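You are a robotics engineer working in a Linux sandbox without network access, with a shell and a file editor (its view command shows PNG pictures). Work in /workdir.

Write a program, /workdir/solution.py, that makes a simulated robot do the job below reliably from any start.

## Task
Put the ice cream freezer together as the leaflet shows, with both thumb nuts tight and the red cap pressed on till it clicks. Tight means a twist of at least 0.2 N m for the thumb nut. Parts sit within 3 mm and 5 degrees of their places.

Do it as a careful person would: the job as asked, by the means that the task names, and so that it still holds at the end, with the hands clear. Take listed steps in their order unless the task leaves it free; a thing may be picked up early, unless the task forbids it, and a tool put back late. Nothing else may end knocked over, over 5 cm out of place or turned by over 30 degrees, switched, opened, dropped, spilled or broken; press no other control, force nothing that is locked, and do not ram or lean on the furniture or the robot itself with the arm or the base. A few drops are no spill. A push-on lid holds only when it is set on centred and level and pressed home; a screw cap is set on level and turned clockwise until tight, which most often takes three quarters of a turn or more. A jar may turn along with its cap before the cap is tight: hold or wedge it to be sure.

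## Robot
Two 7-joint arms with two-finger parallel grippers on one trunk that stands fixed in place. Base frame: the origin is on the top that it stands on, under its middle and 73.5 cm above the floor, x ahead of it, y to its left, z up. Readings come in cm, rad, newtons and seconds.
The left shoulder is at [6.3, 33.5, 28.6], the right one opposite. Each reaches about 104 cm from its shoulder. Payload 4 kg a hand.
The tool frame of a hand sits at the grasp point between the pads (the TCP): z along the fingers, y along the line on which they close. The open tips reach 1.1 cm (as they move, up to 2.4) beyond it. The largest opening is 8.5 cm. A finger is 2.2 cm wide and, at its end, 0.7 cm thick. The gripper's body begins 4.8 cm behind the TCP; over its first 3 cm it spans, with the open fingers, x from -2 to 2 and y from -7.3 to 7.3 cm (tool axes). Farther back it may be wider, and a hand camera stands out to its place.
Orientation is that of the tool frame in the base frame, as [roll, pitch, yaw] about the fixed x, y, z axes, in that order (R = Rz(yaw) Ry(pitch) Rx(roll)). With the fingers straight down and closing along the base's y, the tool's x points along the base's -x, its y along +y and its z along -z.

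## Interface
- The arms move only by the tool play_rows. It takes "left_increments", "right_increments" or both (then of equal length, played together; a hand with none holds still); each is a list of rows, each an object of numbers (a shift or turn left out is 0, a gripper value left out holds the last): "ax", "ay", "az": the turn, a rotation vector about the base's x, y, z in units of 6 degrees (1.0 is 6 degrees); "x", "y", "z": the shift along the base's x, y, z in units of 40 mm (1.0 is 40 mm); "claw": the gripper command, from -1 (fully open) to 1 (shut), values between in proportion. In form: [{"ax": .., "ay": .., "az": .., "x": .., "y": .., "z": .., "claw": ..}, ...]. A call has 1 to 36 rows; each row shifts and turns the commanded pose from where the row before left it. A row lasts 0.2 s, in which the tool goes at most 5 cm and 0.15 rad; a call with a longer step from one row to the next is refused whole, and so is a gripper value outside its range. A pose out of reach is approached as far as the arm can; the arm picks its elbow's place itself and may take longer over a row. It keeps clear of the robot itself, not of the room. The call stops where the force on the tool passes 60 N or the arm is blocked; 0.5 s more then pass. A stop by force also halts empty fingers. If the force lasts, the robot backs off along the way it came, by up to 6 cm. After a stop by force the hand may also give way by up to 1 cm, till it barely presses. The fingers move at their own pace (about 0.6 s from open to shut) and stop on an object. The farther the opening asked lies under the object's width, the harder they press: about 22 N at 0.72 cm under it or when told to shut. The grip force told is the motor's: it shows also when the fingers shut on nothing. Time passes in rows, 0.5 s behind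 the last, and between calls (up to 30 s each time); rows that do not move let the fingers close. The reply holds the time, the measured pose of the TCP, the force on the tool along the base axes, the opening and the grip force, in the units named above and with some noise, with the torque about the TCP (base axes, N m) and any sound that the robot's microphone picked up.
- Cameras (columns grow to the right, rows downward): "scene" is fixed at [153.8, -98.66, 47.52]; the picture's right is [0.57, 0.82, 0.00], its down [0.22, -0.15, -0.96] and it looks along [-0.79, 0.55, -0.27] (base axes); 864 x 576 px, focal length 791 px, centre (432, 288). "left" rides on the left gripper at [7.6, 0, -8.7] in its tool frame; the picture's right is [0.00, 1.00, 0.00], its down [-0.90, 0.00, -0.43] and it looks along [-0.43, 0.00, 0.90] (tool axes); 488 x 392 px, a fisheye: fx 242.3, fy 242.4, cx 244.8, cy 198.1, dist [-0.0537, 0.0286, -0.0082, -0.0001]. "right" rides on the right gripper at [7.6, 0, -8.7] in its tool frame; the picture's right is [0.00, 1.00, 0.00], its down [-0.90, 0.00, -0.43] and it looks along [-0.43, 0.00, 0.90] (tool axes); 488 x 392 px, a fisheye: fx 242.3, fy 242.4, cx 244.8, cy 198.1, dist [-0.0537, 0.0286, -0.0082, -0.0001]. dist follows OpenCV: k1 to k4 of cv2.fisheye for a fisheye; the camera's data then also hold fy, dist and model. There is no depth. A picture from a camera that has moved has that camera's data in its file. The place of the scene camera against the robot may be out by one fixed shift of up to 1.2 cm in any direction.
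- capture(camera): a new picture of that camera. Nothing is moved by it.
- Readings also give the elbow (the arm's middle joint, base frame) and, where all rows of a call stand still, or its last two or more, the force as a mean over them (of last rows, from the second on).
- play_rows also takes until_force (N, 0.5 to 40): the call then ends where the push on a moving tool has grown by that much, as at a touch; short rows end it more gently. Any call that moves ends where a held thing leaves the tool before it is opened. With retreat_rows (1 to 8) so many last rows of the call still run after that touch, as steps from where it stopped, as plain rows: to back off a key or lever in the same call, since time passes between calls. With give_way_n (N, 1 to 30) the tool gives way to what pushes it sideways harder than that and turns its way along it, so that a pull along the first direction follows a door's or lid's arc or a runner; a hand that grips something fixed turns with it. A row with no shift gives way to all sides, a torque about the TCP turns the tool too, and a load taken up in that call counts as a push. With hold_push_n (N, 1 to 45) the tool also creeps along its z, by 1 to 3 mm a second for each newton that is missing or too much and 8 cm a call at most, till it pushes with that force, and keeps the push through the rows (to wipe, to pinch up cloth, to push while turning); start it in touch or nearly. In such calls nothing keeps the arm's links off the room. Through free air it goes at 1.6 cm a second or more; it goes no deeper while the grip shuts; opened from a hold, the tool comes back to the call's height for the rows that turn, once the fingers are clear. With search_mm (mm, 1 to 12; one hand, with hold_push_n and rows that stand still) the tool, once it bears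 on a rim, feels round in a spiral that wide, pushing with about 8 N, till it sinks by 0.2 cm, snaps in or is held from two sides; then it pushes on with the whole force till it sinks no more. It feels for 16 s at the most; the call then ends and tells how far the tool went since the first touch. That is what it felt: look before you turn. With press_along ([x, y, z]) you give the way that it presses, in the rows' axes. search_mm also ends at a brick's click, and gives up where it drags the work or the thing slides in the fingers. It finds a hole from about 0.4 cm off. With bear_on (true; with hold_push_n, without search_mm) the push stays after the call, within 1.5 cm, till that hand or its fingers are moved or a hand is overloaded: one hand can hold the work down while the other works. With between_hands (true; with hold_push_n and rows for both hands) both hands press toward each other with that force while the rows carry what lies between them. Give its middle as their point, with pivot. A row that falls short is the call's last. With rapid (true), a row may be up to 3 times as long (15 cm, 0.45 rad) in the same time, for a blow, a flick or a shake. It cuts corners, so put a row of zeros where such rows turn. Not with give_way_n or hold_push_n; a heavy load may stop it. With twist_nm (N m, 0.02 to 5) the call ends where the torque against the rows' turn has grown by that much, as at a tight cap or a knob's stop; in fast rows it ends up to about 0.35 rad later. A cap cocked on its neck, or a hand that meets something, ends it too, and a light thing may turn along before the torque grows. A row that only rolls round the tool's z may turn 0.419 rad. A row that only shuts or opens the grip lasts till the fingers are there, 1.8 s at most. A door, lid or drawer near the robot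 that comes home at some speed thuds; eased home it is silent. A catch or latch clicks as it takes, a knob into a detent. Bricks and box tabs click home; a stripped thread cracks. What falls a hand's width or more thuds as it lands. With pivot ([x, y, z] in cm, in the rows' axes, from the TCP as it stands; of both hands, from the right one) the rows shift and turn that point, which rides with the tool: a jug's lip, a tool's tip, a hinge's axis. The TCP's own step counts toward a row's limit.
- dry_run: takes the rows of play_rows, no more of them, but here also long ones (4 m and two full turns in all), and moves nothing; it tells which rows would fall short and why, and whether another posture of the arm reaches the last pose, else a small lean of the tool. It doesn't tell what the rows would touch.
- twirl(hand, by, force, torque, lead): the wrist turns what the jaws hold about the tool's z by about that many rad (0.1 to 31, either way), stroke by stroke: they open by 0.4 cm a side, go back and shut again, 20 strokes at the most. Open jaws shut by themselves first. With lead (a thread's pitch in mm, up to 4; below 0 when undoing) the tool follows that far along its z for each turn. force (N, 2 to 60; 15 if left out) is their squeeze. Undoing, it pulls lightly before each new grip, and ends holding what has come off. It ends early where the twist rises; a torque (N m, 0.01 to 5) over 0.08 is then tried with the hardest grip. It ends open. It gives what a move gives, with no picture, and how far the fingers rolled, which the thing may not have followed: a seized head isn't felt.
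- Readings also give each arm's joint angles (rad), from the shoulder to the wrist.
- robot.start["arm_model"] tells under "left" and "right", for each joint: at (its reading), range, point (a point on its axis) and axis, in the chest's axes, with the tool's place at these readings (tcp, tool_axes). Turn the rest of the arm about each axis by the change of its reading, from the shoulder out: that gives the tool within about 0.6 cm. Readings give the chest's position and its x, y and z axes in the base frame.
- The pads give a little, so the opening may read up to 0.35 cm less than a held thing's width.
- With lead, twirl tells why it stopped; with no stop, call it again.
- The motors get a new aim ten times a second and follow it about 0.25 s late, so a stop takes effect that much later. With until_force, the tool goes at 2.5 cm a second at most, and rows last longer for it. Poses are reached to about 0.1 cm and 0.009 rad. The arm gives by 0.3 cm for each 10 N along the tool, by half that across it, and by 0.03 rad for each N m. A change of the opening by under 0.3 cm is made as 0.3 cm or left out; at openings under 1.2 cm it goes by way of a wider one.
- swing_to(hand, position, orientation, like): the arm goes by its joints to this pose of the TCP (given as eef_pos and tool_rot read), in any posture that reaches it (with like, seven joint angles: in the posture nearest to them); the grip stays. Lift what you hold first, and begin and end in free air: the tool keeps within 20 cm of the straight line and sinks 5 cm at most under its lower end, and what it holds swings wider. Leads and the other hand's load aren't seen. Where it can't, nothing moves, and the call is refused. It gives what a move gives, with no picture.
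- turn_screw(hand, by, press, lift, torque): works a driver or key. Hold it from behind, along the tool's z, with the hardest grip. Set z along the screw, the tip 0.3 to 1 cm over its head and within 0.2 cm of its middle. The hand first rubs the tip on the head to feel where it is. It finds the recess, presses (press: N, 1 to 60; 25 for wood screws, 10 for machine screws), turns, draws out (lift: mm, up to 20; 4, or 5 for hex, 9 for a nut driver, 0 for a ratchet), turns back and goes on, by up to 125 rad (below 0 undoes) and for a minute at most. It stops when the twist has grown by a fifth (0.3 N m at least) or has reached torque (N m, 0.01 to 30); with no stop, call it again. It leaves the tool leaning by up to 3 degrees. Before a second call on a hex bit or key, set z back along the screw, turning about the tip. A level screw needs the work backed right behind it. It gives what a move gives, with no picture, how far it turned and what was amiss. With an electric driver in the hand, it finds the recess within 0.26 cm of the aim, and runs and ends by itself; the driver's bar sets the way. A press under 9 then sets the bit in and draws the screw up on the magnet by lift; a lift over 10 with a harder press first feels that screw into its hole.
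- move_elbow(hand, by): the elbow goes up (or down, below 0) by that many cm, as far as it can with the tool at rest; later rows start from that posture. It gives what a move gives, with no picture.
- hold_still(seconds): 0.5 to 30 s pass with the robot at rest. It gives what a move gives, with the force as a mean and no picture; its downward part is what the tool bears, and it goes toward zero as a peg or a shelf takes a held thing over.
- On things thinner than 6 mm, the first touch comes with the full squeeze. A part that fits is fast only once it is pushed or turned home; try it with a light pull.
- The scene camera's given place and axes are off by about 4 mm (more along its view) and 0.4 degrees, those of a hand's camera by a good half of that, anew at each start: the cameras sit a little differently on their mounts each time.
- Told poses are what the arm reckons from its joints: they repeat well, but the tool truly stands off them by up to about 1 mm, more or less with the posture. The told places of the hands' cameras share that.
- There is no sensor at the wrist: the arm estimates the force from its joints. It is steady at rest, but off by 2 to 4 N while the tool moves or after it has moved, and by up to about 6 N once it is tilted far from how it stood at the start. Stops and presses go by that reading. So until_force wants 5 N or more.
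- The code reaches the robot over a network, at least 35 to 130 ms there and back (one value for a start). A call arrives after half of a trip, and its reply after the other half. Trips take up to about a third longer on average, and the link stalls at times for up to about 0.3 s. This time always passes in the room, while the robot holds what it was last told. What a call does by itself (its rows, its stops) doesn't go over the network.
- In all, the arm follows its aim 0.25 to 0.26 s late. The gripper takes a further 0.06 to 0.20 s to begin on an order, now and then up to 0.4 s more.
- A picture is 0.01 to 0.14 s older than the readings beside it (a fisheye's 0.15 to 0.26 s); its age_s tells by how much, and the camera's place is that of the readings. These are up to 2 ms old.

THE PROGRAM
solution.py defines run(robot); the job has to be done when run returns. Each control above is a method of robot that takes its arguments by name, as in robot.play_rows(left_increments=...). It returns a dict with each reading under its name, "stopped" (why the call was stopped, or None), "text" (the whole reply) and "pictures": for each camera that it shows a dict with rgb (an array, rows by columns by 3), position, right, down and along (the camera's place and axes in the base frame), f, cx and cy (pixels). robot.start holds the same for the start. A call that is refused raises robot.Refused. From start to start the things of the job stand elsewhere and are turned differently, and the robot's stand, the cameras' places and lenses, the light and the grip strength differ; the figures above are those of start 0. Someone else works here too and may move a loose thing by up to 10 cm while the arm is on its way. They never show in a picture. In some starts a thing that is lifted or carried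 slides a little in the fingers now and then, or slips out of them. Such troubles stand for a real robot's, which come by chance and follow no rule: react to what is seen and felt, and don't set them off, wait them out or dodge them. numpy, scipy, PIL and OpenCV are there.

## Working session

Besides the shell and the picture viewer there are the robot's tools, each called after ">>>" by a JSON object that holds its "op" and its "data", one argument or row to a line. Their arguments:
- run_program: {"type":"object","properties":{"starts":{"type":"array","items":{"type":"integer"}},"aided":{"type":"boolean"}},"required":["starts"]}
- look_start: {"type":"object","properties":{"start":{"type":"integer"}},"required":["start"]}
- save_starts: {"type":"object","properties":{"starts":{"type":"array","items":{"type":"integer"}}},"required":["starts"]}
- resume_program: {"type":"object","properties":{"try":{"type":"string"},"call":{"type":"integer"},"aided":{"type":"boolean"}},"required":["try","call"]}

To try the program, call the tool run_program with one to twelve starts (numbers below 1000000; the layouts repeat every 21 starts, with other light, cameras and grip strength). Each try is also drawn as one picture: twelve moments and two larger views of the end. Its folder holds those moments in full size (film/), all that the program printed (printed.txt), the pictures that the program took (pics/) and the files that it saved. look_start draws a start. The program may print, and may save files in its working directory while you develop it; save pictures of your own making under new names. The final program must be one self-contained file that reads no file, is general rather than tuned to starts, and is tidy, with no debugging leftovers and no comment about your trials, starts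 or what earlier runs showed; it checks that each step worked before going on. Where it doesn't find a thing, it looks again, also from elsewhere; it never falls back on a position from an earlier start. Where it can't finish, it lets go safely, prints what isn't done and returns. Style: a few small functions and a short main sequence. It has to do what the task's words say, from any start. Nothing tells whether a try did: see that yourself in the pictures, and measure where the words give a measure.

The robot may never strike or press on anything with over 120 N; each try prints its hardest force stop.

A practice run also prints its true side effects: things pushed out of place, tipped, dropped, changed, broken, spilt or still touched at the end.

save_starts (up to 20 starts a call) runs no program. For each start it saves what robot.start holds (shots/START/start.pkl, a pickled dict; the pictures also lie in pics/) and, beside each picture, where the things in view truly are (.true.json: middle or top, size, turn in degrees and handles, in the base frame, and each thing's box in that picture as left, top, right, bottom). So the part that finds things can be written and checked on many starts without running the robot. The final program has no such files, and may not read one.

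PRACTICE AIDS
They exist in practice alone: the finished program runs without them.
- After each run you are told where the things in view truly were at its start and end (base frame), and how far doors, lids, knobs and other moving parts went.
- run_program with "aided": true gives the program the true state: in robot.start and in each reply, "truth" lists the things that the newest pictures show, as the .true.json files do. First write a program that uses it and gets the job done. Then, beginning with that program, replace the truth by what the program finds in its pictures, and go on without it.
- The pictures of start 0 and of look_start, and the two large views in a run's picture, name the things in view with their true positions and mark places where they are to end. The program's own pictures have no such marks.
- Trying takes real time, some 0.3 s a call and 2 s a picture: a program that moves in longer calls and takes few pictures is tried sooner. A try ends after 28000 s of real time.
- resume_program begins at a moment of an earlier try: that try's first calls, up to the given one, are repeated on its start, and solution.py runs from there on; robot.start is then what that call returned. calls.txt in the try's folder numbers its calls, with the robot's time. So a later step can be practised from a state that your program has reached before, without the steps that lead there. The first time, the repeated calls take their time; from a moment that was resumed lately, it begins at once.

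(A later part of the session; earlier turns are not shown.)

```bash
cd /workdir && cat src/d_arm.py src/e_cell.py src/f_scout.py
```

```text
# ---------------------------------------------------------------- the arm

UPPER_ARM, FOREARM, HAND_LENGTH = 42.08, 31.43, 30.95
JOINT_MARGIN = np.array([0.1, 0.1, 0.1, 0.06, 0.1, 0.08, 0.2])


def rows_between(start, goal, stride):
    """The rows of a straight move, each at most a stride long."""
    shift, spin = (goal - start)[:3, 3], step_of(goal @ inverse(start))[3:]
    count = int(max(np.linalg.norm(shift) / stride, np.linalg.norm(spin) / 0.1)) + 1
    values = np.concatenate([shift / 4, np.degrees(spin) / 6]) / count
    return [dict(zip(("x", "y", "z", "ax", "ay", "az"), values.tolist()))] * count


class Arm:
    """One arm: its readings, its kinematics and its plain moves."""

    def __init__(self, robot, side):
        self.robot, self.side, self.reply, self.sounds = robot, side, robot.start, []
        model = robot.start["arm_model"][side]
        chest = pose(robot.start["chest position"], np.transpose(robot.start["chest axes"]))
        self.zero, self.limits = np.array(model["at"]), np.array(model["range"])
        self.pivots, self.axes = apply(chest, np.array(model["point"])), unit(model["axis"]) @ chest[:3, :3].T
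        self.home = chest @ pose(model["tcp"], Rotation.from_matrix(np.transpose(model["tool_axes"])).as_matrix())
        self.shoulder = np.append(self.pivots[0, :2], self.pivots[1, 2])

    def read(self, name):
        return np.array(self.reply[f"{self.side}_{name}"], float)

    @property
    def tool(self):
        return pose(self.read("eef_pos"), Rotation.from_euler("xyz", self.read("tool_rot")).as_matrix())

    @property
    def opening(self):
        return float(self.read("grip_width"))

    def tool_at(self, joints):
        T = np.eye(4)
        for pivot, axis, angle in zip(self.pivots, self.axes, (joints - self.zero).T):
            T = T @ pose(pivot) @ turn(np.multiply.outer(angle, axis)) @ pose(-pivot)
        return T @ self.home

    def posture(self, tools):
        """The joint angles, with the elbow up, that reach tool poses."""
        x, y, z = np.moveaxis(tools[..., :3, 3] - HAND_LENGTH * tools[..., :3, 2] - self.shoulder, -1, 0)
        out, pan = np.hypot(x, y), np.arctan2(y, x)
        elbow = np.arccos(np.clip((out ** 2 + z ** 2 - UPPER_ARM ** 2 - FOREARM ** 2) / (2 * UPPER_ARM * FOREARM), -1, 1))
        lift = np.arctan2(out, z) - np.arctan2(FOREARM * np.sin(elbow), UPPER_ARM + FOREARM * np.cos(elbow))
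        M = turn(-np.multiply.outer(lift + elbow, Y)) @ turn(-np.multiply.outer(pan, Z)) @ tools
        side = np.where(M[..., 0, 2] < -0.5 * np.abs(M[..., 1, 2]), -1, 1)
        roll = -np.arctan2(side * M[..., 1, 2], side * M[..., 0, 2])
        spin = np.arctan2(side * M[..., 2, 1], side * M[..., 2, 0])
        return np.stack([pan, lift, 0 * pan, elbow, roll, side * tilt_of(M), spin], -1)

    def strain(self, tools):
        """How awkward tool poses are for the arm: 0 at ease, infinite out of reach."""
        joints = self.posture(tools)
        room = np.minimum(joints - self.limits[:, 0], self.limits[:, 1] - joints) - JOINT_MARGIN
        room[..., 3] = np.minimum(room[..., 3], joints[..., 3] - 0.3)
        locked_wrist = np.exp(-(joints[..., 5] / 0.3) ** 2)
        cost = np.exp(-np.abs(room) / 0.2).sum(-1) + 2 * locked_wrist + joints ** 2 @ [0.3, 0, 0, 0, 0.1, 0, 0.04]
        return np.where((room > 0).all(-1), cost, np.inf)

    def within_reach(self, tool):
        """The pose, leaned about the finger tips no more than the arm needs to get there."""
        tips, axis = tool @ pose(2 * Z), unit(np.cross(tool[:3, 3] - self.shoulder, Z))
        tools = pose(tips[:3, 3]) @ turn(np.outer(np.arange(0, 0.25, 0.005), axis)) @ pose(-tips[:3, 3]) @ tool
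        return tools[np.isfinite(self.strain(tools)).argmax()]

    def call(self, control, **arguments):
        """Use one of the robot's controls; returns why it was stopped, or an empty text."""
        try:
            self.reply = getattr(self.robot, control)(**arguments)
        except self.robot.Refused as refusal:
            raise Trouble(f"{control} was refused: {refusal}") from refusal
        self.sounds += [row for row in self.reply["text"].splitlines() if "heard" in row]
        return self.reply["stopped"] or ""

    def play(self, rows, **options):
        for first in range(0, len(rows), 36):
            stopped = self.call("play_rows", **{f"{self.side}_increments": rows[first:first + 36]}, **options)
            if stopped:
                return stopped
        return ""

    def move(self, *goals, stride=3.0, **options):
        """Go straight from pose to pose; returns why the arm was stopped, if it was."""
        return self.play([row for leg in zip((self.tool, *goals), goals) for row in rows_between(*leg, stride)], **options)

    def settle(self, goal):
        """Go to a near pose and make up for what the arm falls short of it."""
        for _ in range(4):
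            error = np.abs(step_of(inverse(self.tool) @ goal))
            if error[:3].max() > 0.02 or error[3:].max() > 0.002:
                self.move(goal, stride=1.0)

    def shift(self, by, **options):
        return self.move(pose(by) @ self.tool, **options)

    def swing(self, joints):
        """Go to a posture by the joints, or, where the robot will not, in rows along the same way."""
        way = self.tool_at(np.linspace(self.read("joint angles"), joints, 20)[1:])
        try:
            return self.call("swing_to", hand=self.side, position=way[-1, :3, 3].tolist(), like=joints.tolist(),
                             orientation=Rotation.from_matrix(way[-1, :3, :3]).as_euler("xyz").tolist())
        except Trouble:
            return self.move(*way)

    def grip(self, opening):
        self.play([{"claw": float(np.clip(1 - 2 * opening / FULL_OPENING, -1, 1))}])


# ---------------------------------------------------------------- moving among the things

GUARD_N = 12.0


class Obstacles:
    """The table and the things on it, as they stand at one moment."""

    def __init__(self, board, things):
        cloud = np.concatenate([apply(thing.pose, thing.shape.cloud) for thing in (board, *things) if thing.pose is not None])
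        self.cloud = cloud[np.unique((cloud / 0.4).round().astype(int) @ [1 << 20, 1 << 10, 1], return_index=True)[1]]
        self.to_board = None if board.pose is None else inverse(board.pose)

    def gap(self, body, T):
        """How far a body at a pose keeps from all of it, up to 5 cm."""
        corners, near = apply(T, body.corners), apply(inverse(T), self.cloud)
        near = near[((near > body.corners.min(0) - 5) & (near < body.corners.max(0) + 5)).all(1)]
        gaps = [corners[:, 2], body.distance(near), LEAFLET_SIDE.distance(corners)]
        if self.to_board is not None:
            gaps.append(BOARD.distance(apply(self.to_board, corners)))
        return np.concatenate(gaps).min(initial=5)


class Mover:
    """Moves the arm so that the hand and what it holds keep clear of all that is known."""

    def __init__(self, arm, board, things):
        self.arm, self.board, self.things = arm, board, things
        self.fixed = [Thing("mast", MAST, pose()), Thing("pedestal", PEDESTAL, pose(arm.shoulder * [1, 1, 0]))]
        self.held, self.in_hand = None, None

    def standing(self, *others):
        """The things with a known place, but for the held one and those given."""
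        return [thing for thing in self.things if thing.pose is not None and thing not in (self.held, *others)]

    def obstacles(self, *ignored):
        return Obstacles(self.board, self.standing(*ignored) + self.fixed)

    def hand(self, opening=None):
        return hand_body(round(4 * (self.arm.opening if opening is None else opening)) / 4)

    def load(self):
        """The hand and what it holds, each with its pose in the tool frame."""
        return [(self.hand(), pose())] + ([(self.held.shape, self.in_hand)] if self.held else [])

    def headroom(self, tools):
        """How far the hand and its load stay above the tallest thing."""
        tallest = max([20] + [apply(thing.pose, thing.shape.corners)[:, 2].max() for thing in self.standing()])
        return np.min([apply(tools @ mount, body.corners)[..., 2].min(-1) for body, mount in self.load()], 0) - tallest

    def gaps(self, tool, obstacles):
        """How clear the hand and its load are at a pose, up to the 2.5 cm that are wanted."""
        return np.array([min(2.5, obstacles.gap(body, tool @ mount)) for body, mount in self.load()])

    def is_free(self, path, obstacles):
        """Whether the hand and its load keep clear along a path, or as clear as at its ends."""
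        least = np.minimum(self.gaps(path[0], obstacles), self.gaps(path[-1], obstacles)) - 0.2
        return all((self.gaps(tool, obstacles) > least).all() for tool in path[1:-1])

    def is_straight(self, start, goal, obstacles):
        """Whether the arm can go straight from one pose to another."""
        path = line(start, goal, 3 + len(rows_between(start, goal, 2.0)))
        smooth = np.abs(np.diff(self.arm.posture(path), axis=0)).max() < 0.7
        in_reach = np.isfinite(self.arm.strain(path))
        return smooth and in_reach[-1] and (in_reach[1:] >= in_reach[:-1]).all() and self.is_free(path, obstacles)

    def exposure(self, tools):
        """How far the load is, at tool poses, out of the board's middle, where it would be safe if it fell."""
        if not self.held:
            return 0
        return np.maximum(14 - within_rim(self.board, apply(tools @ self.in_hand, self.held.shape.middle[None])[..., 0, :]), 0)

    def way_up(self, tool, headroom, obstacles, steps=4):
        """The stops of a way from a pose to one above everything, or None."""
        rise = headroom - self.headroom(tool)
        if rise < 0.2 or steps == 0:
            return [tool] if rise < 0.2 else None
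        asides = [0 * Z] + [far * turn(a * Z)[:3, 0] for far in (4, 9, 16, 25) for a in around(8)]
        shifts = np.array([up * Z + aside for up in (rise, rise / 2, 1) for aside in asides])
        stops, least = pose(shifts) @ tool, self.gaps(tool, obstacles) - 0.2
        for k, in cheapest(self.arm.strain(stops) + self.exposure(stops) + 0.15 * np.hypot(*shifts.T[:2]) - shifts[:, 2]):
            if (self.gaps(stops[k], obstacles) > least).all() and self.is_straight(tool, stops[k], obstacles):
                rest = self.way_up(stops[k], headroom, obstacles, steps - 1)
                return rest and [tool, *rest]
        return None

    def swings(self, begin, end, obstacles):
        """Postures that lead from one to another above everything, with the arm folded if need be."""
        folds = [[np.array([ends[0], -0.3, 0, 1.6, 0, 1.84, spin]) for ends in (begin, end)]
                 for spin in ((begin[6] + end[6]) / 2, 0, 1.5, -1.5, 2.7, -2.7)]
        for stops in ([begin, *detour, end] for detour in [[], *folds]):
            path = self.arm.tool_at(np.concatenate([np.linspace(a, b, 20) for a, b in zip(stops, stops[1:])]))
            if self.headroom(path).min() > 2 and self.is_free(path, obstacles):
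                return stops[1:]
        return None

    def low_route(self, goal):
        """The legs of a way to a pose that is straight or rises only a little; or None."""
        start, obstacles = self.arm.tool, self.obstacles()
        for stops in ([goal], *([pose(rise * Z) @ start, pose(rise * Z) @ goal, goal] for rise in (4, 9))):
            if all(self.is_straight(*leg, obstacles) for leg in zip([start, *stops], stops)):
                return stops
        return None

    def route(self, goal):
        """The legs of a way to a pose, or None. A far one leads up, over and down; a load is swung only if it has to be."""
        start, joints, obstacles = self.arm.tool, self.arm.read("joint angles"), self.obstacles()
        if (self.held or np.abs(self.arm.posture(goal) - joints).max() < 1) and (legs := self.low_route(goal)):
            return legs
        for headroom in (3, 8):
            up, down = (self.way_up(tool, headroom, obstacles) for tool in (start, goal))
            if up and down and self.held and self.is_straight(up[-1], down[-1], obstacles):
                return [*up[1:], *down[::-1]]
            if up and down:
                begin = joints + self.arm.posture(up[-1]) - self.arm.posture(start)
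                if over := self.swings(begin, self.arm.posture(down[-1]), obstacles):
                    return [*up[1:], *over, *down[-2::-1]]
        return None

    def check(self, stopped):
        if self.held and self.arm.opening < 0.15 or "left the tool" in stopped:
            if self.held:
                self.held.pose = pose((self.arm.tool @ self.in_hand)[:3, 3] * (X + Y) + BOARD_TOP * Z)
            self.held = None
            raise Trouble("it slipped out of the fingers")
        if stopped:
            raise Trouble(f"the arm was stopped: {stopped}")

    def glide(self, goal):
        """A straight move, gentle with a load; down among the things it is slow and ends at any touch."""
        way = (goal - self.arm.tool)[:3, 3]
        careful = way[2] < -0.3 * np.linalg.norm(way) and self.headroom(goal) < 2
        self.check(self.arm.move(goal, stride=1.0 if self.held else 2.0, **({"until_force": GUARD_N} if careful else {})))

    def follow(self, legs):
        if legs is None:
            raise Trouble("there is no free way for the arm")
        for leg in legs:
            if leg.ndim == 1:
                self.check(self.arm.swing(leg))
            else:
                self.glide(leg)

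    def travel(self, goal):
        self.follow(self.route(goal))

    def viewpoints(self, target, distance, eyes, spin):
        """Tool poses that aim the camera at a point, the best first."""
        leans = [0 * Z] + [lean * turn(a * Z)[:3, 0] for lean in (0.35, 0.7) for a in around(6)]
        axes = np.array([turn(lean) @ turn(yaw * Z) @ DOWN for lean in leans for yaw in around(8)])[:, None, None, :3, :3]
        gazes = unit(list(product((0, -0.2, -0.45), (-0.4, 0, 0.4), [1])))[:, None]
        ranges = distance * np.array([1, 1.3, 1.7])
        sights = (axes @ gazes[..., None])[..., 0]
        tools = pose(target - ranges[:, None] * sights - axes @ CAMERA, axes)
        joints = self.arm.posture(tools)
        cost = (self.arm.strain(tools) + tilt_of(tools @ DOWN) + 3 * ranges / distance + np.abs(gazes[..., 1])
                + 8 * np.maximum(sights[..., 2] + 0.75, 0) + 0.7 * np.abs(joints - self.arm.read("joint angles")).max(-1))
        for eye in eyes:
            cost = cost + 4 * np.exp(8 * (sights @ unit(target - eye) - 1))
        if spin is not None:
            cost = cost + 3 * np.abs(joints[..., 6] - spin)
        return tools.reshape(-1, 4, 4)[np.argsort(cost, axis=None)[:np.isfinite(cost).sum()]]

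    def face(self, target, distance, eyes, subject=None, spin=None):
        """Go where the camera sees a point, and not from the places it was seen from before."""
        tools, obstacles = self.viewpoints(target, distance, eyes, spin), self.obstacles()
        if subject is None:
            tools = tools[self.headroom(tools) > 3]
        others = self.standing(subject) + self.fixed if subject else []
        usable = (tool for screens in (others, []) for tool in tools if obstacles.gap(self.hand(), tool) > 3.5
                  and not any(screen.hides(target[None], apply(tool, CAMERA[None])).any() for screen in screens))
        self.follow(next(filter(None, map(self.route, islice(usable, 20))), None))


# ---------------------------------------------------------------- looking about

OVERVIEW_LINES = (-22, -30, -14)


class Scout:
    """Takes pictures with the hand's camera and keeps the poses of all things up to date."""

    def __init__(self, mover, tub):
        self.mover, self.arm, self.board, self.tub, self.mount = mover, mover.arm, mover.board, tub, pose()
        self.camera_to_tool = inverse(camera_pose(self.arm.robot.start["pictures"][self.arm.side])) @ self.arm.tool
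        self.eyes = []

    def snap(self):
        self.mover.check(self.arm.call("hold_still", seconds=0.5))
        picture = self.arm.robot.capture(camera=self.arm.side)["pictures"][self.arm.side]
        tool, held = camera_pose(picture) @ self.camera_to_tool, self.mover.held
        riders = [Thing("hand", gripper_body(round(4 * self.arm.opening) / 4), tool)]
        return View(picture, riders + ([Thing(held.name, held.shape, tool @ self.mover.in_hand)] if held else []), self.mount)

    def views_of(self, point, distance, spins, subject=None):
        """One view of a point for each angle of the wrist (None for any), each from another side."""
        views = []
        for spin in spins:
            self.mover.face(np.array(point, float), distance, self.eyes[-len(spins):], subject, spin)
            views.append(self.snap())
            self.eyes.append(views[-1].eye)
        return views

    def close_ups(self, thing):
        return self.views_of(thing.centre, 17 + thing.shape.radius, [None] * 3, thing)

    def overview(self, y):
        return [view for x in (85, 58, 31, 4) for view in self.views_of((x, y, 0), 38, [None] * 2)]

    def others(self, thing):
        return self.mover.standing(thing) + self.mover.fixed

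    def search(self, thing, views, near=None, decoys=(), patience=5):
        """Look for a thing in some views, near a point or all over the table; returns the quality and the pose."""
        low, high = TABLE if near is None else np.clip([near - 13, near + 13], *TABLE)
        top, known, loose = min(2 + 1.1 * thing.shape.radius, 14) * Z, [*self.others(thing), *decoys], thing is not self.tub
        found = Search(thing.shape, low, high + top, views, known, self.board).best(loose, patience)
        if loose and found[0] < FAIR_FIT:
            on_tub = Search(thing.shape, self.tub.centre - (11, 11, 8), self.tub.centre + 11, views, known, self.board)
            found = max(found, on_tub.best(loose, patience), key=lambda fit: fit[0] - 0.1 * (fit is not found))
        return found

    def survey(self):
        """Find the board, the tub and, roughly, all parts; the tub also shows how the camera sits on the hand."""
        for y in OVERVIEW_LINES:
            self.tub.pose, views = None, self.overview(y)
            self.board.pose, _ = find_board(views, self.others(None))
            _, self.tub.pose = self.search(self.tub, views)
            views += self.views_of(self.tub.centre, 30, (-2.3, -0.8, 0.8, 2.3))
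            self.tub.pose, fit = refine(TUB, self.tub.pose, views, self.others(self.tub), doubt_of(X + Y, 0.1 * Z),
                                        (10, 8, 6, 4, 3, 2, 2, 1.5, 1.5), calibrate=True)
            if fit > GOOD_FIT:
                self.board.pose, _ = find_board(views, self.others(None))
                for part in sorted(self.mover.things[1:], key=lambda part: -part.shape.area):
                    _, part.pose = self.search(part, views)
                return
            self.mount[:] = pose()
        raise Failure("the tub was not found")

    def examine(self, thing):
        """Measure a thing from close by, starting where it is thought to be; returns whether it was found."""
        for _ in range(3):
            aim = thing.centre
            quality, found = self.search(thing, self.close_ups(thing), aim, patience=60)
            if quality < FAIR_FIT / 2:
                break
            if tilt_of(found) * thing.shape.radius < 0.15:
                found = level(found @ pose(thing.shape.middle)) @ pose(-thing.shape.middle)
            self.update(thing, found)
            if quality > FAIR_FIT and np.linalg.norm(thing.centre - aim) < 3:
                return True
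        return False

    def locate(self, thing):
        """Measure a thing. Where it is not found, look over the whole table again."""
        decoys = []
        while not self.examine(thing):
            if len(decoys) == len(OVERVIEW_LINES):
                raise Failure(f"the {thing.name} was not found")
            self.update(thing, self.search(thing, self.overview(OVERVIEW_LINES[len(decoys)]), decoys=decoys, patience=30)[1])
            decoys.append(copy(thing))

    def update(self, thing, found):
        """Note a thing's new pose; all that is mounted goes with the tub."""
        if thing is self.tub:
            found = found @ turn(np.pi * (found[:3, 0] @ thing.pose[:3, 0] < 0) * Z)
            for part in self.mover.standing(thing):
                if part.mounted:
                    part.pose = found @ inverse(thing.pose) @ part.pose
        thing.pose = found

    def track(self, thing, views, doubt, shape=None, least=FAIR_FIT):
        """Measure a thing that is about where it was, by its whole shape or a piece; returns whether it is there."""
        found, fit = refit(shape or thing.shape, thing.pose, views, self.others(thing), doubt)
        if fit > least:
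            self.update(thing, found)
        return fit > least

    def track_tub(self, views):
        if not self.track(self.tub, views, doubt_of(0.3 * (X + Y), 0.03 * Z)):
            self.locate(self.tub)
            raise Trouble("the tub was not where it had been")

    def gauge_load(self, views, aside=0.03):
        """Measure how the held part lies in the fingers. It is taken to have swung or slid only if that fits clearly better."""
        mover, own = self.mover, [view.from_hand() for view in views]
        pads = inverse(mover.in_hand) @ pose((tip_reach(self.arm.opening) - 0.7) * Z)
        firm, swung = doubt_of((aside, 0.05, 0), (0.003, 0.002, 0.04), pads), doubt_of((aside, 0.05, 0), (0.005, 0.08, 0.02), pads)
        slid = doubt_of((0.1, 0.05, 0.45), (0.01, 0.06, 0.02), pads)
        fits = [refit(mover.held.shape, mover.in_hand, own, [], doubt, tries, enough=0.7)
                for doubt, tries in ((firm, 6), (swung, 12), (slid, 30))]
        found, fit = fits[np.argmax([fit - handicap for (_, fit), handicap in zip(fits, (0, 0.04, 0.09))])]
        if fit > FAIR_FIT / 2:
            mover.in_hand = found
        for view in views:
            view.riders[1:] = [Thing(mover.held.name, mover.held.shape, view.riders[0].pose @ mover.in_hand)]
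```

```bash
cd /workdir && cat src/g_hand.py src/h_job.py
```

```text
# ---------------------------------------------------------------- picking up and setting down

SPARE_OPENING, STANDOFF, TOUCH_N = 1.6, 7.0, 6.0


def lean_of(tools):
    return tilt_of(tools @ DOWN)


def backed(tools, by=STANDOFF):
    return tools @ pose(-by * Z)


class Handler:
    """Picks parts up and sets them down."""

    def __init__(self, mover, scout):
        self.mover, self.scout, self.arm, self.tub = mover, scout, mover.arm, scout.tub

    def strain(self, tools, rise):
        """How awkward it is to work at tool poses, and to leave them backward or upward."""
        return np.max([self.arm.strain(each) for each in (tools, backed(tools), pose(rise * Z) @ tools)], 0)

    def has_room(self, tool, width, obstacles, margin):
        """Whether the hand, opened for a width, can come to a pose from behind."""
        return all(obstacles.gap(self.mover.hand(width + SPARE_OPENING), backed(tool, by)) > margin for by in (0, 1, 2.5, 4.5, 7))

    def hover_height(self, part):
        """How far over its seat a part is clear of the studs and the shaft."""
        return (18.9 if part.shape in (CAN, DASHER) else 21.3) - part.height

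    def seat_costs(self, part, grasps):
        """For each grasp and each of the part's seats, how awkward it is to put it there."""
        return self.strain(part.seats(self.tub) @ grasps[:, None], self.hover_height(part))

    def choose_seat(self, part, grasp, width, obstacles):
        """Which of its seats a part is best put into with a grasp, or None."""
        seats, costs = part.seats(self.tub), self.seat_costs(part, grasp[None])[0]
        tools = seats @ grasp
        costs += 0.2 * np.abs(self.arm.posture(tools) - self.arm.read("joint angles")).max(1)
        free = (k for margin in (0.8, 0.1) for k, in cheapest(costs) if self.has_room(tools[k], width, obstacles, margin))
        return next(free, None)

    def choose_grasp(self, part, shunned):
        """The best grasp of a part, a way to it, and whether it will do for mounting, not just for a better place."""
        tools, leans = part.pose @ part.grasps, lean_of(part.grasps)
        around_it, without_it = self.mover.obstacles(), self.mover.obstacles(part)
        costs = part.costs + self.strain(tools, 4) + lean_of(tools) ** 2 + np.where(lean_of(tools) < 1.3, 0, np.inf)
        for tool in shunned:
            costs += 3 * np.exp(-np.linalg.norm((tools - tool)[:, :3], axis=(1, 2)) ** 2)
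        direct = (leans < 0.27) & (part.costs < MAKESHIFT)
        mounting = np.full(len(tools), np.inf)
        mounting[direct] = self.seat_costs(part, part.grasps[direct]).min(1) + 6 * leans[direct]
        costs = costs + np.array([6 + 2 * leans + 6 * np.maximum(leans - 0.8, 0), mounting])
        for margin, (mounts, k) in product((0.2, 0.05), cheapest(costs)):
            if self.has_room(tools[k], part.widths[k], around_it, margin) and self.mover.way_up(backed(tools[k]), 3, around_it):
                if not mounts or self.choose_seat(part, part.grasps[k], part.widths[k], without_it) is not None:
                    return k, bool(mounts)
        raise Trouble("there is no way to grip it")

    def pick(self, part, k):
        """Take a part up with one of its grasps, after a last look at it."""
        self.arm.grip(part.widths[k] + SPARE_OPENING)
        self.mover.travel(backed(part.pose @ part.grasps[k]))
        before, upright = part.centre, pose(axes=part.pose[:3, :3].T)
        seen = self.scout.track(part, [self.scout.snap()], doubt_of(0.2 * (X + Y), 0.002, upright), least=0.3)
        if not seen or np.linalg.norm(part.centre - before) > 0.6:
            raise Trouble("it is no longer where it was")
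        goal = part.pose @ part.grasps[k]
        self.mover.check(self.arm.move(backed(goal, 0.8), stride=0.5, until_force=8))
        self.lower(goal)
        self.arm.grip(0)
        if not -0.45 < self.arm.opening - part.widths[k] < 0.35 or self.arm.opening < 0.15:
            raise Trouble("the fingers did not close on it as they should")
        self.mover.held, self.mover.in_hand = part, inverse(self.arm.tool) @ part.pose
        self.lift()
        self.scout.gauge_load([self.scout.snap()], aside=0.15)
        self.draw_in()

    def lift(self):
        """Raise the held part straight up till it is free."""
        held, obstacles = self.arm.tool @ self.mover.in_hand, self.mover.obstacles()
        rise = next((rise for rise in range(3, 22) if obstacles.gap(self.mover.held.shape, pose(rise * Z) @ held) > 1.2), 3)
        self.mover.check(self.arm.shift(rise * Z, stride=0.6))

    def draw_in(self):
        """Bring the held part away from the table's edges while it is still low, in up to two straight moves."""
        mover, obstacles = self.mover, self.mover.obstacles()
        shifts = np.array(list(product(range(-21, 22, 3), range(-15, 16, 3), (0, 2, 5))))
        for _ in range(2):
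            start, tools = self.arm.tool, pose(shifts) @ self.arm.tool
            gains = mover.exposure(start) - mover.exposure(tools)
            costs = 0.1 * np.linalg.norm(shifts * [1, 1, 4], axis=1) + self.arm.strain(tools) - gains
            for k, in cheapest(np.where(gains > 2, costs, np.inf)):
                if mover.gaps(tools[k], obstacles).min() > 2 and mover.is_straight(start, tools[k], obstacles):
                    mover.glide(tools[k])
                    break

    def lower(self, *goals):
        """Go slowly from pose to pose, till something is touched."""
        stopped = self.arm.move(*goals, stride=0.12, until_force=TOUCH_N)
        self.mover.check("" if "as much as was asked" in stopped else stopped)

    def release(self):
        """Open the fingers and draw them back."""
        part, self.mover.held = self.mover.held, None
        if part:
            part.pose = self.arm.tool @ self.mover.in_hand
        self.arm.grip(self.arm.opening + SPARE_OPENING)
        self.arm.move(self.arm.within_reach(backed(self.arm.tool)), stride=1.0)

    def free_spots(self):
        """The spots of the board for the held part, and a cost for each: they should be near, roomy and easy to reach."""
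        mover, shape = self.mover, self.mover.held.shape
        spots = apply(mover.board.pose, np.array(list(product(range(-32, 33, 3), range(-12, 13, 3), [BOARD_TOP]))))
        taken = np.concatenate([apply(thing.pose, thing.shape.cloud[::5]) for thing in self.scout.others(None)])
        room = np.array([np.linalg.norm(spots[:, None, :2] - taken[:, :2], axis=2).min(1), within_rim(mover.board, spots) + 4])
        costs = 0.5 * np.maximum(min(shape.radius, 5) + 9 - room, 0).sum(0) + 0.06 * np.linalg.norm(spots - self.arm.tool[:3, 3], axis=1)
        costs += 2 * self.strain(pose(spots + (2 * shape.middle[2] + 2) * Z) @ DOWN, 6)
        return spots[room[0] > 4], costs[room[0] > 4]

    def resting_places(self):
        """Tool poses that put the held part on a free spot, as upright as can be, and a cost for each."""
        mover, shape, (spots, spot_costs) = self.mover, self.mover.held.shape, self.free_spots()
        upright = pose(axes=(level(self.arm.tool @ mover.in_hand) @ inverse(mover.in_hand))[:3, :3])
        tips = turn(np.outer(np.linspace(0, 1, 7), step_of(level(upright @ DOWN) @ inverse(upright @ DOWN))[3:]))
        tools = turn(around(12)[:, None, None] * Z) @ tips @ upright
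        parts = tools @ mover.in_hand
        lowest = apply(parts, shape.corners)[..., 2].min(-1)
        drop = np.maximum(lowest + 0.25 - apply(tools, mover.hand().corners)[..., 2].min(-1), 0)
        offsets = -apply(parts, shape.middle[None])[..., 0, :] * (X + Y) + (drop - lowest)[..., None] * Z
        tools = pose(spots[:, None, None] + offsets) @ tools
        return tools, spot_costs[:, None, None] + self.strain(tools, 5) + lean_of(tools) ** 2 + 12 * tilt_of(parts) + 3 * drop

    def is_vacant(self, tool, obstacles):
        """Whether the held part would stand free and wholly on the board at a tool pose, with room for the hand."""
        mover, place = self.mover, tool @ self.mover.in_hand
        return (ground_height(mover.board, apply(place, mover.held.shape.corners)).all()
                and obstacles.gap(mover.held.shape, pose(3 * Z) @ place) > 2.5 and self.has_room(tool, self.arm.opening, obstacles, 0.05))

    def set_down(self):
        """Stand the held part on the board. Of about equally good places, one with a low way to it is taken."""
        (tools, costs), obstacles = self.resting_places(), self.mover.obstacles()
        vacant = list(islice((k for k in islice(cheapest(costs), 600) if self.is_vacant(tools[k], obstacles)), 120))
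        for planner, extra_cost in ((self.mover.low_route, 2.5), (self.mover.route, np.inf)):
            for k in vacant:
                if costs[k] < costs[vacant[0]] + extra_cost and (legs := planner(pose(4 * Z) @ tools[k])):
                    self.mover.follow(legs)
                    self.lower(pose(-0.1 * Z) @ tools[k])
                    return self.release()
        raise Trouble("there is no place to set it down")

    def get_clear(self):
        """Whatever has happened: put down what is still held, and take the open hand out from among the things."""
        if self.mover.held:
            self.lift()
            self.set_down()
        elif self.mover.headroom(self.arm.tool) < 2:
            self.release()


# ---------------------------------------------------------------- the job

ATTEMPTS, PECKS, PRESS_N = 20, 45, (15, 22, 30, 35)
RUN_DOWN_NM, TIGHT_NM, THREAD_MM, NUT_TRAVEL = 0.07, 0.27, 1.25, 0.7


class Fitter:
    """Mounts the parts on the tub."""

    def __init__(self, robot):
        self.arm, self.spare_arm = Arm(robot, "right"), Arm(robot, "left")
        self.tub, self.parts = freezer()
        self.mover = Mover(self.arm, Thing("board", BOARD), [self.tub, *self.parts])
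        self.scout = Scout(self.mover, self.tub)
        self.handler = Handler(self.mover, self.scout)

    def park_spare_arm(self):
        arm = self.spare_arm
        arm.shift((46 - arm.tool[2, 3]) * Z)
        arm.move(pose((40, 24, 46), arm.tool[:3, :3]))

    def tool_for(self, part, seat, height, offset=0 * Z):
        """The tool pose that holds a part over one of its seats."""
        return pose(height * Z + offset) @ part.seats(self.tub)[seat] @ inverse(self.mover.in_hand)

    def height_of(self, part):
        """How far the held part is over its seat."""
        return (self.arm.tool @ self.mover.in_hand)[2, 3] - self.tub.pose[2, 3] - part.height

    def sight(self, part, seat):
        """From both sides of its seat, measure the held part and what it goes onto."""
        hover, views = self.tool_for(part, seat, self.handler.hover_height(part)), []
        self.mover.travel(hover)
        obstacles, far = self.mover.obstacles(), 2.5 + part.shape.corners[:, 1].max()
        for side in BOTH:
            asides = hover @ pose(np.outer((far, 0.6 * far), side * Y))
            self.mover.glide(next((aside for aside in asides if self.mover.is_straight(hover, aside, obstacles)), hover))
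            views.append(self.scout.snap())
        self.scout.gauge_load(views)
        self.scout.track_tub(views)
        for spot, _ in part.stages:
            self.scout.track(spot.thing, views, doubt_of(0.1 * (X + Y), 0), spot.edges, least=0.3)

    def feel_down(self, part, seat, offset, floor):
        """Lower the held part to a height over its seat; where it catches, lift it a little and try it just beside.

        Returns the offset from the seat with which it got there.
        """
        centre, caught_at, tries, height = offset, np.inf, 0, self.height_of(part)
        self.arm.settle(self.tool_for(part, seat, height, offset))
        while tries <= PECKS:
            way = [self.tool_for(part, seat, each, offset) for each in (height, floor - 0.5)]
            self.handler.lower(pose((height - self.height_of(part)) * Z) @ self.arm.tool, *way)
            if self.height_of(part) > floor + part.slack:
                self.scout.gauge_load([self.scout.snap()])
            reached = self.height_of(part)
            if reached < floor + part.slack:
                return offset
            centre, caught_at, tries = (offset, reached, 1) if reached < caught_at - 0.45 else (centre, caught_at, tries + 1)
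            aside = (0.1 + 0.006 * tries) * np.sqrt(0.755 * tries % 1) * np.array([1.15 * np.cos(3.58 * tries), np.sin(3.58 * tries), 0])
            offset, height = centre + self.arm.tool[:3, :3] @ aside * (X + Y), reached + 0.45
        raise Trouble("it would not go into its place")

    def insert(self, part, seat):
        """Bring the held part down into its seat, stage by stage; what the aim was off in one is allowed for in the next."""
        error = 0 * Z
        self.mover.glide(self.tool_for(part, seat, self.handler.hover_height(part)))
        for spot, floor in part.stages:
            aim = spot.place - part.spot.place
            error = self.feel_down(part, seat, aim + error, floor) - aim

    def seat_error(self, part):
        """The shift and the turn from the nearest of a part's seats to where it is."""
        errors = step_of(inverse(part.seats(self.tub)) @ part.pose)
        return errors[np.abs(errors[:, 5]).argmin()]

    def lies_in_seat(self, part):
        error, travel = self.seat_error(part), NUT_TRAVEL * (part.shape is NUT)
        askew = np.linalg.norm(error[3:5]) > 0.12 or len(part.yaws) == 2 and abs(error[5]) > 0.08
        return np.linalg.norm(error[:2]) < 0.4 and -0.3 - travel < error[2] < 0.3 and not askew

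    def check_seated(self, part):
        """Look whether a part sits in its place, and if it seems not to, again from elsewhere; returns the finding."""
        for _ in range(2):
            views = self.scout.views_of(part.pose[:3, 3] * (X + Y) + 22.5 * Z, 17, [None] * 2, part)
            self.scout.track_tub(views)
            if self.scout.track(part, views, doubt_of(0.15, (0.01, 0.01, 0.03)), least=0.35) and self.lies_in_seat(part):
                return True
        part.mounted = False
        return False

    def put_on(self, part, shunned):
        """One try to mount a part; one that lies badly is only brought to a better place. Returns whether it is on."""
        self.scout.locate(part)
        part.mounted = self.lies_in_seat(part)
        if part.mounted:
            return True
        grasp, mounts = self.handler.choose_grasp(part, shunned)
        shunned.append(part.pose @ part.grasps[grasp])
        self.handler.pick(part, grasp)
        seat = self.handler.choose_seat(part, inverse(self.mover.in_hand), self.arm.opening, self.mover.obstacles())
        if not mounts or seat is None:
            self.handler.set_down()
            return False
        self.sight(part, seat)
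        self.insert(part, seat)
        self.handler.release()
        part.mounted, part.pose[2, 3] = True, self.tub.pose[2, 3] + part.height
        return self.check_seated(part)

    def reach_over(self, part, opening, height):
        """Bring the fingers, pointing down, over a mounted part and their tips to a height over its foot."""
        self.arm.grip(opening)
        x, y, _ = part.seats(self.tub)[0, :3, 3]
        tools = pose((x, y, part.pose[2, 3] + height + tip_reach(opening))) @ turn(around(24)[:, None] * Z) @ DOWN
        tools, obstacles = np.array([self.arm.within_reach(tool) for tool in tools]), self.mover.obstacles(part)
        costs = self.arm.strain(tools) + np.abs(self.arm.posture(tools)[:, 6])
        tool = next((tools[k] for k, in cheapest(costs) if obstacles.gap(self.mover.hand(), tools[k]) > 0.2), None)
        if tool is None:
            raise Trouble("it cannot be reached")
        above = self.arm.within_reach(pose(4 * Z) @ tool)
        self.mover.travel(above)
        self.arm.settle(above)
        self.handler.lower(tool)
        self.arm.settle(pose((tool[0, 3], tool[1, 3], self.arm.tool[2, 3]), tool[:3, :3]))

    def twirl(self, by, torque):
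        """Turn the nut between the fingers clockwise; returns whether the twist rose to the torque."""
        return "rose to the torque" in self.arm.call("twirl", hand="right", by=by, torque=torque, lead=THREAD_MM)

    def tighten(self, nut):
        """Run a nut down its stud and twist it till the wrist feels the torque; returns whether it is down and tight."""
        self.reach_over(nut, 4.0, 0.45)
        tight = any(self.twirl(15, RUN_DOWN_NM) for _ in range(4)) and any(self.twirl(0.4, TIGHT_NM) for _ in range(3))
        self.handler.release()
        return self.check_seated(nut) and tight and self.seat_error(nut)[2] < 0.3 - NUT_TRAVEL

    def press_home(self, cap, forces):
        """Press the cap with the shut finger tips, harder at each try; returns whether it has clicked."""
        if not self.has_clicked():
            self.reach_over(cap, 0, 2.2)
            self.arm.shift(-2 * Z, stride=0.08, until_force=next(forces, PRESS_N[-1]))
            self.arm.shift(5 * Z)
        return self.check_seated(cap) and self.has_clicked()

    def has_clicked(self):
        return any("snap" in sound for sound in self.arm.sounds)

    def fasten(self, part, forces):
        """Tighten a nut or press the cap home; the other parts need nothing. Returns whether it is fast."""
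        if part.shape is NUT:
            return self.tighten(part)
        return part.shape is not CAP or self.press_home(part, forces)

    def fit(self, part):
        """Put a part on and fasten it, trying again from whatever state a mishap leaves."""
        shunned, forces, troubled = [], iter(PRESS_N), False
        self.arm.sounds.clear()
        for _ in range(ATTEMPTS):
            try:
                if troubled:
                    self.handler.get_clear()
                troubled = False
                on = self.check_seated(part) if part.mounted else self.put_on(part, shunned)
                if on and self.fasten(part, forces):
                    return
            except Trouble as trouble:
                print(f"{part.name}: {trouble}; trying again")
                troubled = True
        raise Failure(f"all tries with the {part.name} went wrong")

    def withdraw(self):
        """Leave the hand empty and clear of everything."""
        try:
            self.handler.get_clear()
        except Trouble:
            self.arm.shift(-self.arm.tool[2, 3] * Z, stride=0.3, until_force=TOUCH_N)
            self.handler.release()


def run(robot):
    fitter = Fitter(robot)
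    to_do = list(fitter.parts)
    try:
        fitter.park_spare_arm()
        fitter.scout.survey()
        while to_do:
            fitter.fit(to_do[0])
            to_do.pop(0)
        print("The freezer is put together.")
    except (Failure, Trouble) as reason:
        print(f"Stopped, as {reason}. Not fitted: {', '.join(part.name for part in to_do)}.")
    fitter.withdraw()
```

```bash
cd /workdir && cat dev/mock.py tools/dev.sh tools/build.py; diff tmp/src_032/c_vision.py src/c_vision.py
```

```text
from dv import *
class Mock:
    class Refused(Exception): pass
    def __init__(s,start=0): s.start=pickle.load(open(f'/workdir/shots/{start%21}/start.pkl','rb'))
def set_tool(arm,T,opening=None,joints=None):
    arm.reply=dict(arm.reply); arm.reply['right_eef_pos']=T[:3,3].tolist(); arm.reply['right_tool_rot']=Rotation.from_matrix(T[:3,:3]).as_euler('xyz').tolist()
    arm.reply['right_joint angles']=(arm.posture(T) if joints is None else joints).tolist()
    if opening is not None: arm.reply['right_grip_width']=opening
def fitter_at(run,i):
    """Fitter in the state of picture i (things as known at the NEXT picture if there is one)."""
    tr=trace(run); e=tr[i]; f=Fitter(Mock(int(run.split('start')[1])))
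    for t in f.mover.things+[f.mover.board]: t.pose=e['things'][t.name]
    set_tool(f.arm,e['tool'],e['opening']); f.scout.mount[:]=e['mount']
    f.by={t.name:t for t in f.mover.things}
    if e['held']: f.mover.held=f.by[e['held']]; f.mover.in_hand=e['in_hand']
    return f
cd /workdir; python tools/build.py; echo "from tracer import run" | cat <(echo "import sys; sys.path.insert(0,'/workdir/dev')") - > solution.py
import glob,sys
src=''.join(open(f).read() for f in sorted(glob.glob('/workdir/src/[a-z]_*.py')))
open('/workdir/dev/core.py','w').write(src.rstrip('\n')+'\n')
if len(sys.argv)>1: open('/workdir/solution.py','w').write(src.rstrip('\n')+'\n')
print(src.count('\n'),'lines')
14a15,16
>     TIN: [(3, 3, 3), (20, 21, 22), (26, 39, 54), (48, 66, 90), (71, 98, 130), (100, 118, 138), (170, 175, 182), (252, 252, 255),
>           (160, 157, 152), (97, 97, 100), (92, 79, 69), (42, 50, 62)],
176a179,181
> STANDING, LYING, TUMBLED = Z, Y, X + Y + Z  # the ways to lie, each given by the shape's axes about which it may turn
> 
> 
218c223
<     def seeds(self, tumbled):
---
>     def seeds(self, way):
220c225
<         shape, rng, count = self.shape, self.rng, 3000 if tumbled else 1500
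---
>         shape, rng, count = self.shape, self.rng, 3000 if way is TUMBLED else 1500
224c229,231
<         turns = pose(axes=Rotation.random(count, rng).as_matrix()) if tumbled else turn(rng.uniform(0, 7, (count, 1)) * Z)
---
>         turns = turn(rng.uniform(0, 7, (count, 1)) * Z) @ turn(np.pi / 2 * (way is LYING) * X)
>         if way is TUMBLED:
>             turns = pose(axes=Rotation.random(count, rng).as_matrix())
226c233
<         return self.settle(poses, 0.3 * tumbled)
---
>         return self.settle(poses, 0.3 * (way is TUMBLED))
228c235
<     def shaken(self, poses, scale, tumbled):
---
>     def shaken(self, poses, scale, way):
231,232c238,239
<         steps = self.rng.normal(size=size) * self.rng.random(size) ** 2 * scale * [*[shape.radius ** 0.7] * 3, tumbled, tumbled, 1]
<         return self.settle(poses @ pose(shape.middle) @ nudge(steps) @ pose(-shape.middle), 0.4 * tumbled)
---
>         steps = self.rng.normal(size=size) * self.rng.random(size) ** 2 * scale * [*[shape.radius ** 0.7] * 3, *way]
>         return self.settle(poses @ pose(shape.middle) @ nudge(steps) @ pose(-shape.middle), 0.4 * (way is TUMBLED))
234c241
<     def improve(self, poses, scale, tumbled):
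---
>     def improve(self, poses, scale, way):
236c243
<         changed = self.shaken(np.repeat(poses[:, None], 24, 1), scale, tumbled)
---
>         changed = self.shaken(np.repeat(poses[:, None], 24, 1), scale, way)
241,243c248,250
<     def candidates(self, tumbled):
<         """Some unlike poses that agree well with the colours, either upright or any way up."""
<         poses = self.seeds(tumbled)
---
>     def candidates(self, way):
>         """Some unlike poses in one way to lie that agree well with the colours."""
>         poses, count = self.seeds(way), 6 if way is TUMBLED else 4
246,248c253,255
<             poses, merits = self.improve(poses[np.argsort(-merits)[:keep]], scale, tumbled)
<         poses = poses[np.argsort(-merits)[:20 if tumbled else 10]]
<         return poses[spread_out(apply(poses, self.shape.radius * np.array([0 * Z, Z])).reshape(-1, 6), 6)[:6 if tumbled else 4]]
---
>             poses, merits = self.improve(poses[np.argsort(-merits)[:keep]], scale, way)
>         poses = poses[np.argsort(-merits)[:3 * count]]
>         return poses[spread_out(apply(poses, self.shape.radius * np.array([0 * Z, Z])).reshape(-1, 6), count)[:count]]
251c258
<         """A pose fitted to the edges, after its quality (0 to 1), which also weighs its colours."""
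---
>         """A pose fitted to the edges, after its quality (0 to 1), which also weighs its colours and whether there is room for it."""
256c263,266
<         return share * np.clip(0.5 + right[0] / whole[0], 0, 1) * (1 - 0.02 * tilt_of(T)), T
---
>         skin = apply(T, self.shape.skin[:SAMPLES])
>         gaps = [thing.shape.distance(apply(inverse(thing.pose), skin)) for thing in (self.board, *self.known)]
>         sunk = np.mean(np.min([skin[:, 2], *gaps], 0) < -0.3)
>         return share * np.clip(0.5 + right[0] / whole[0], 0, 1) * max(1 - 2 * sunk, 0) * (1 - 0.02 * tilt_of(T)), T
260,264c270,273
<         shape, poses = self.shape, self.candidates(False)
<         if loose:
<             tumbled = self.candidates(True)
<             poses = np.concatenate([poses, tumbled, tumbled @ pose(shape.middle) @ turn(np.pi * X) @ pose(-shape.middle)])
<         fits = [self.fit(T, loose) for T in poses]
---
>         shape, ways = self.shape, (STANDING, LYING, TUMBLED) if loose else (STANDING,)
>         fits = [self.fit(T, loose) for way in ways for T in self.candidates(way)]
>         flip = pose(shape.middle) @ turn(np.pi * X) @ pose(-shape.middle)
>         fits += [self.fit(T @ flip, loose) for _, T in fits if loose]
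268c277
<                 fits.append(self.fit(self.shaken(fits[int(4 * self.rng.random() ** 2)][1], 3 / shape.radius ** 0.85, loose), loose))
---
>                 fits.append(self.fit(self.shaken(fits[int(4 * self.rng.random() ** 2)][1], 3 / shape.radius ** 0.85, ways[-1]), loose))
280a290,294
> def within_rim(board, points):
>     """How far points lie within the board's rim, as seen from above."""
>     return (BOARD.corners.max(0) - np.abs(apply(inverse(board.pose), points)))[..., :2].min(-1)
> 
> 
283,285c297
<     if board.pose is None:
<         return 0 * points[..., 2]
<     return BOARD_TOP * (np.abs(apply(inverse(board.pose), points))[..., :2] < BOARD.corners.max(0)[:2]).all(-1)
---
>     return 0 * points[..., 2] if board.pose is None else BOARD_TOP * (within_rim(board, points) > 0)
```

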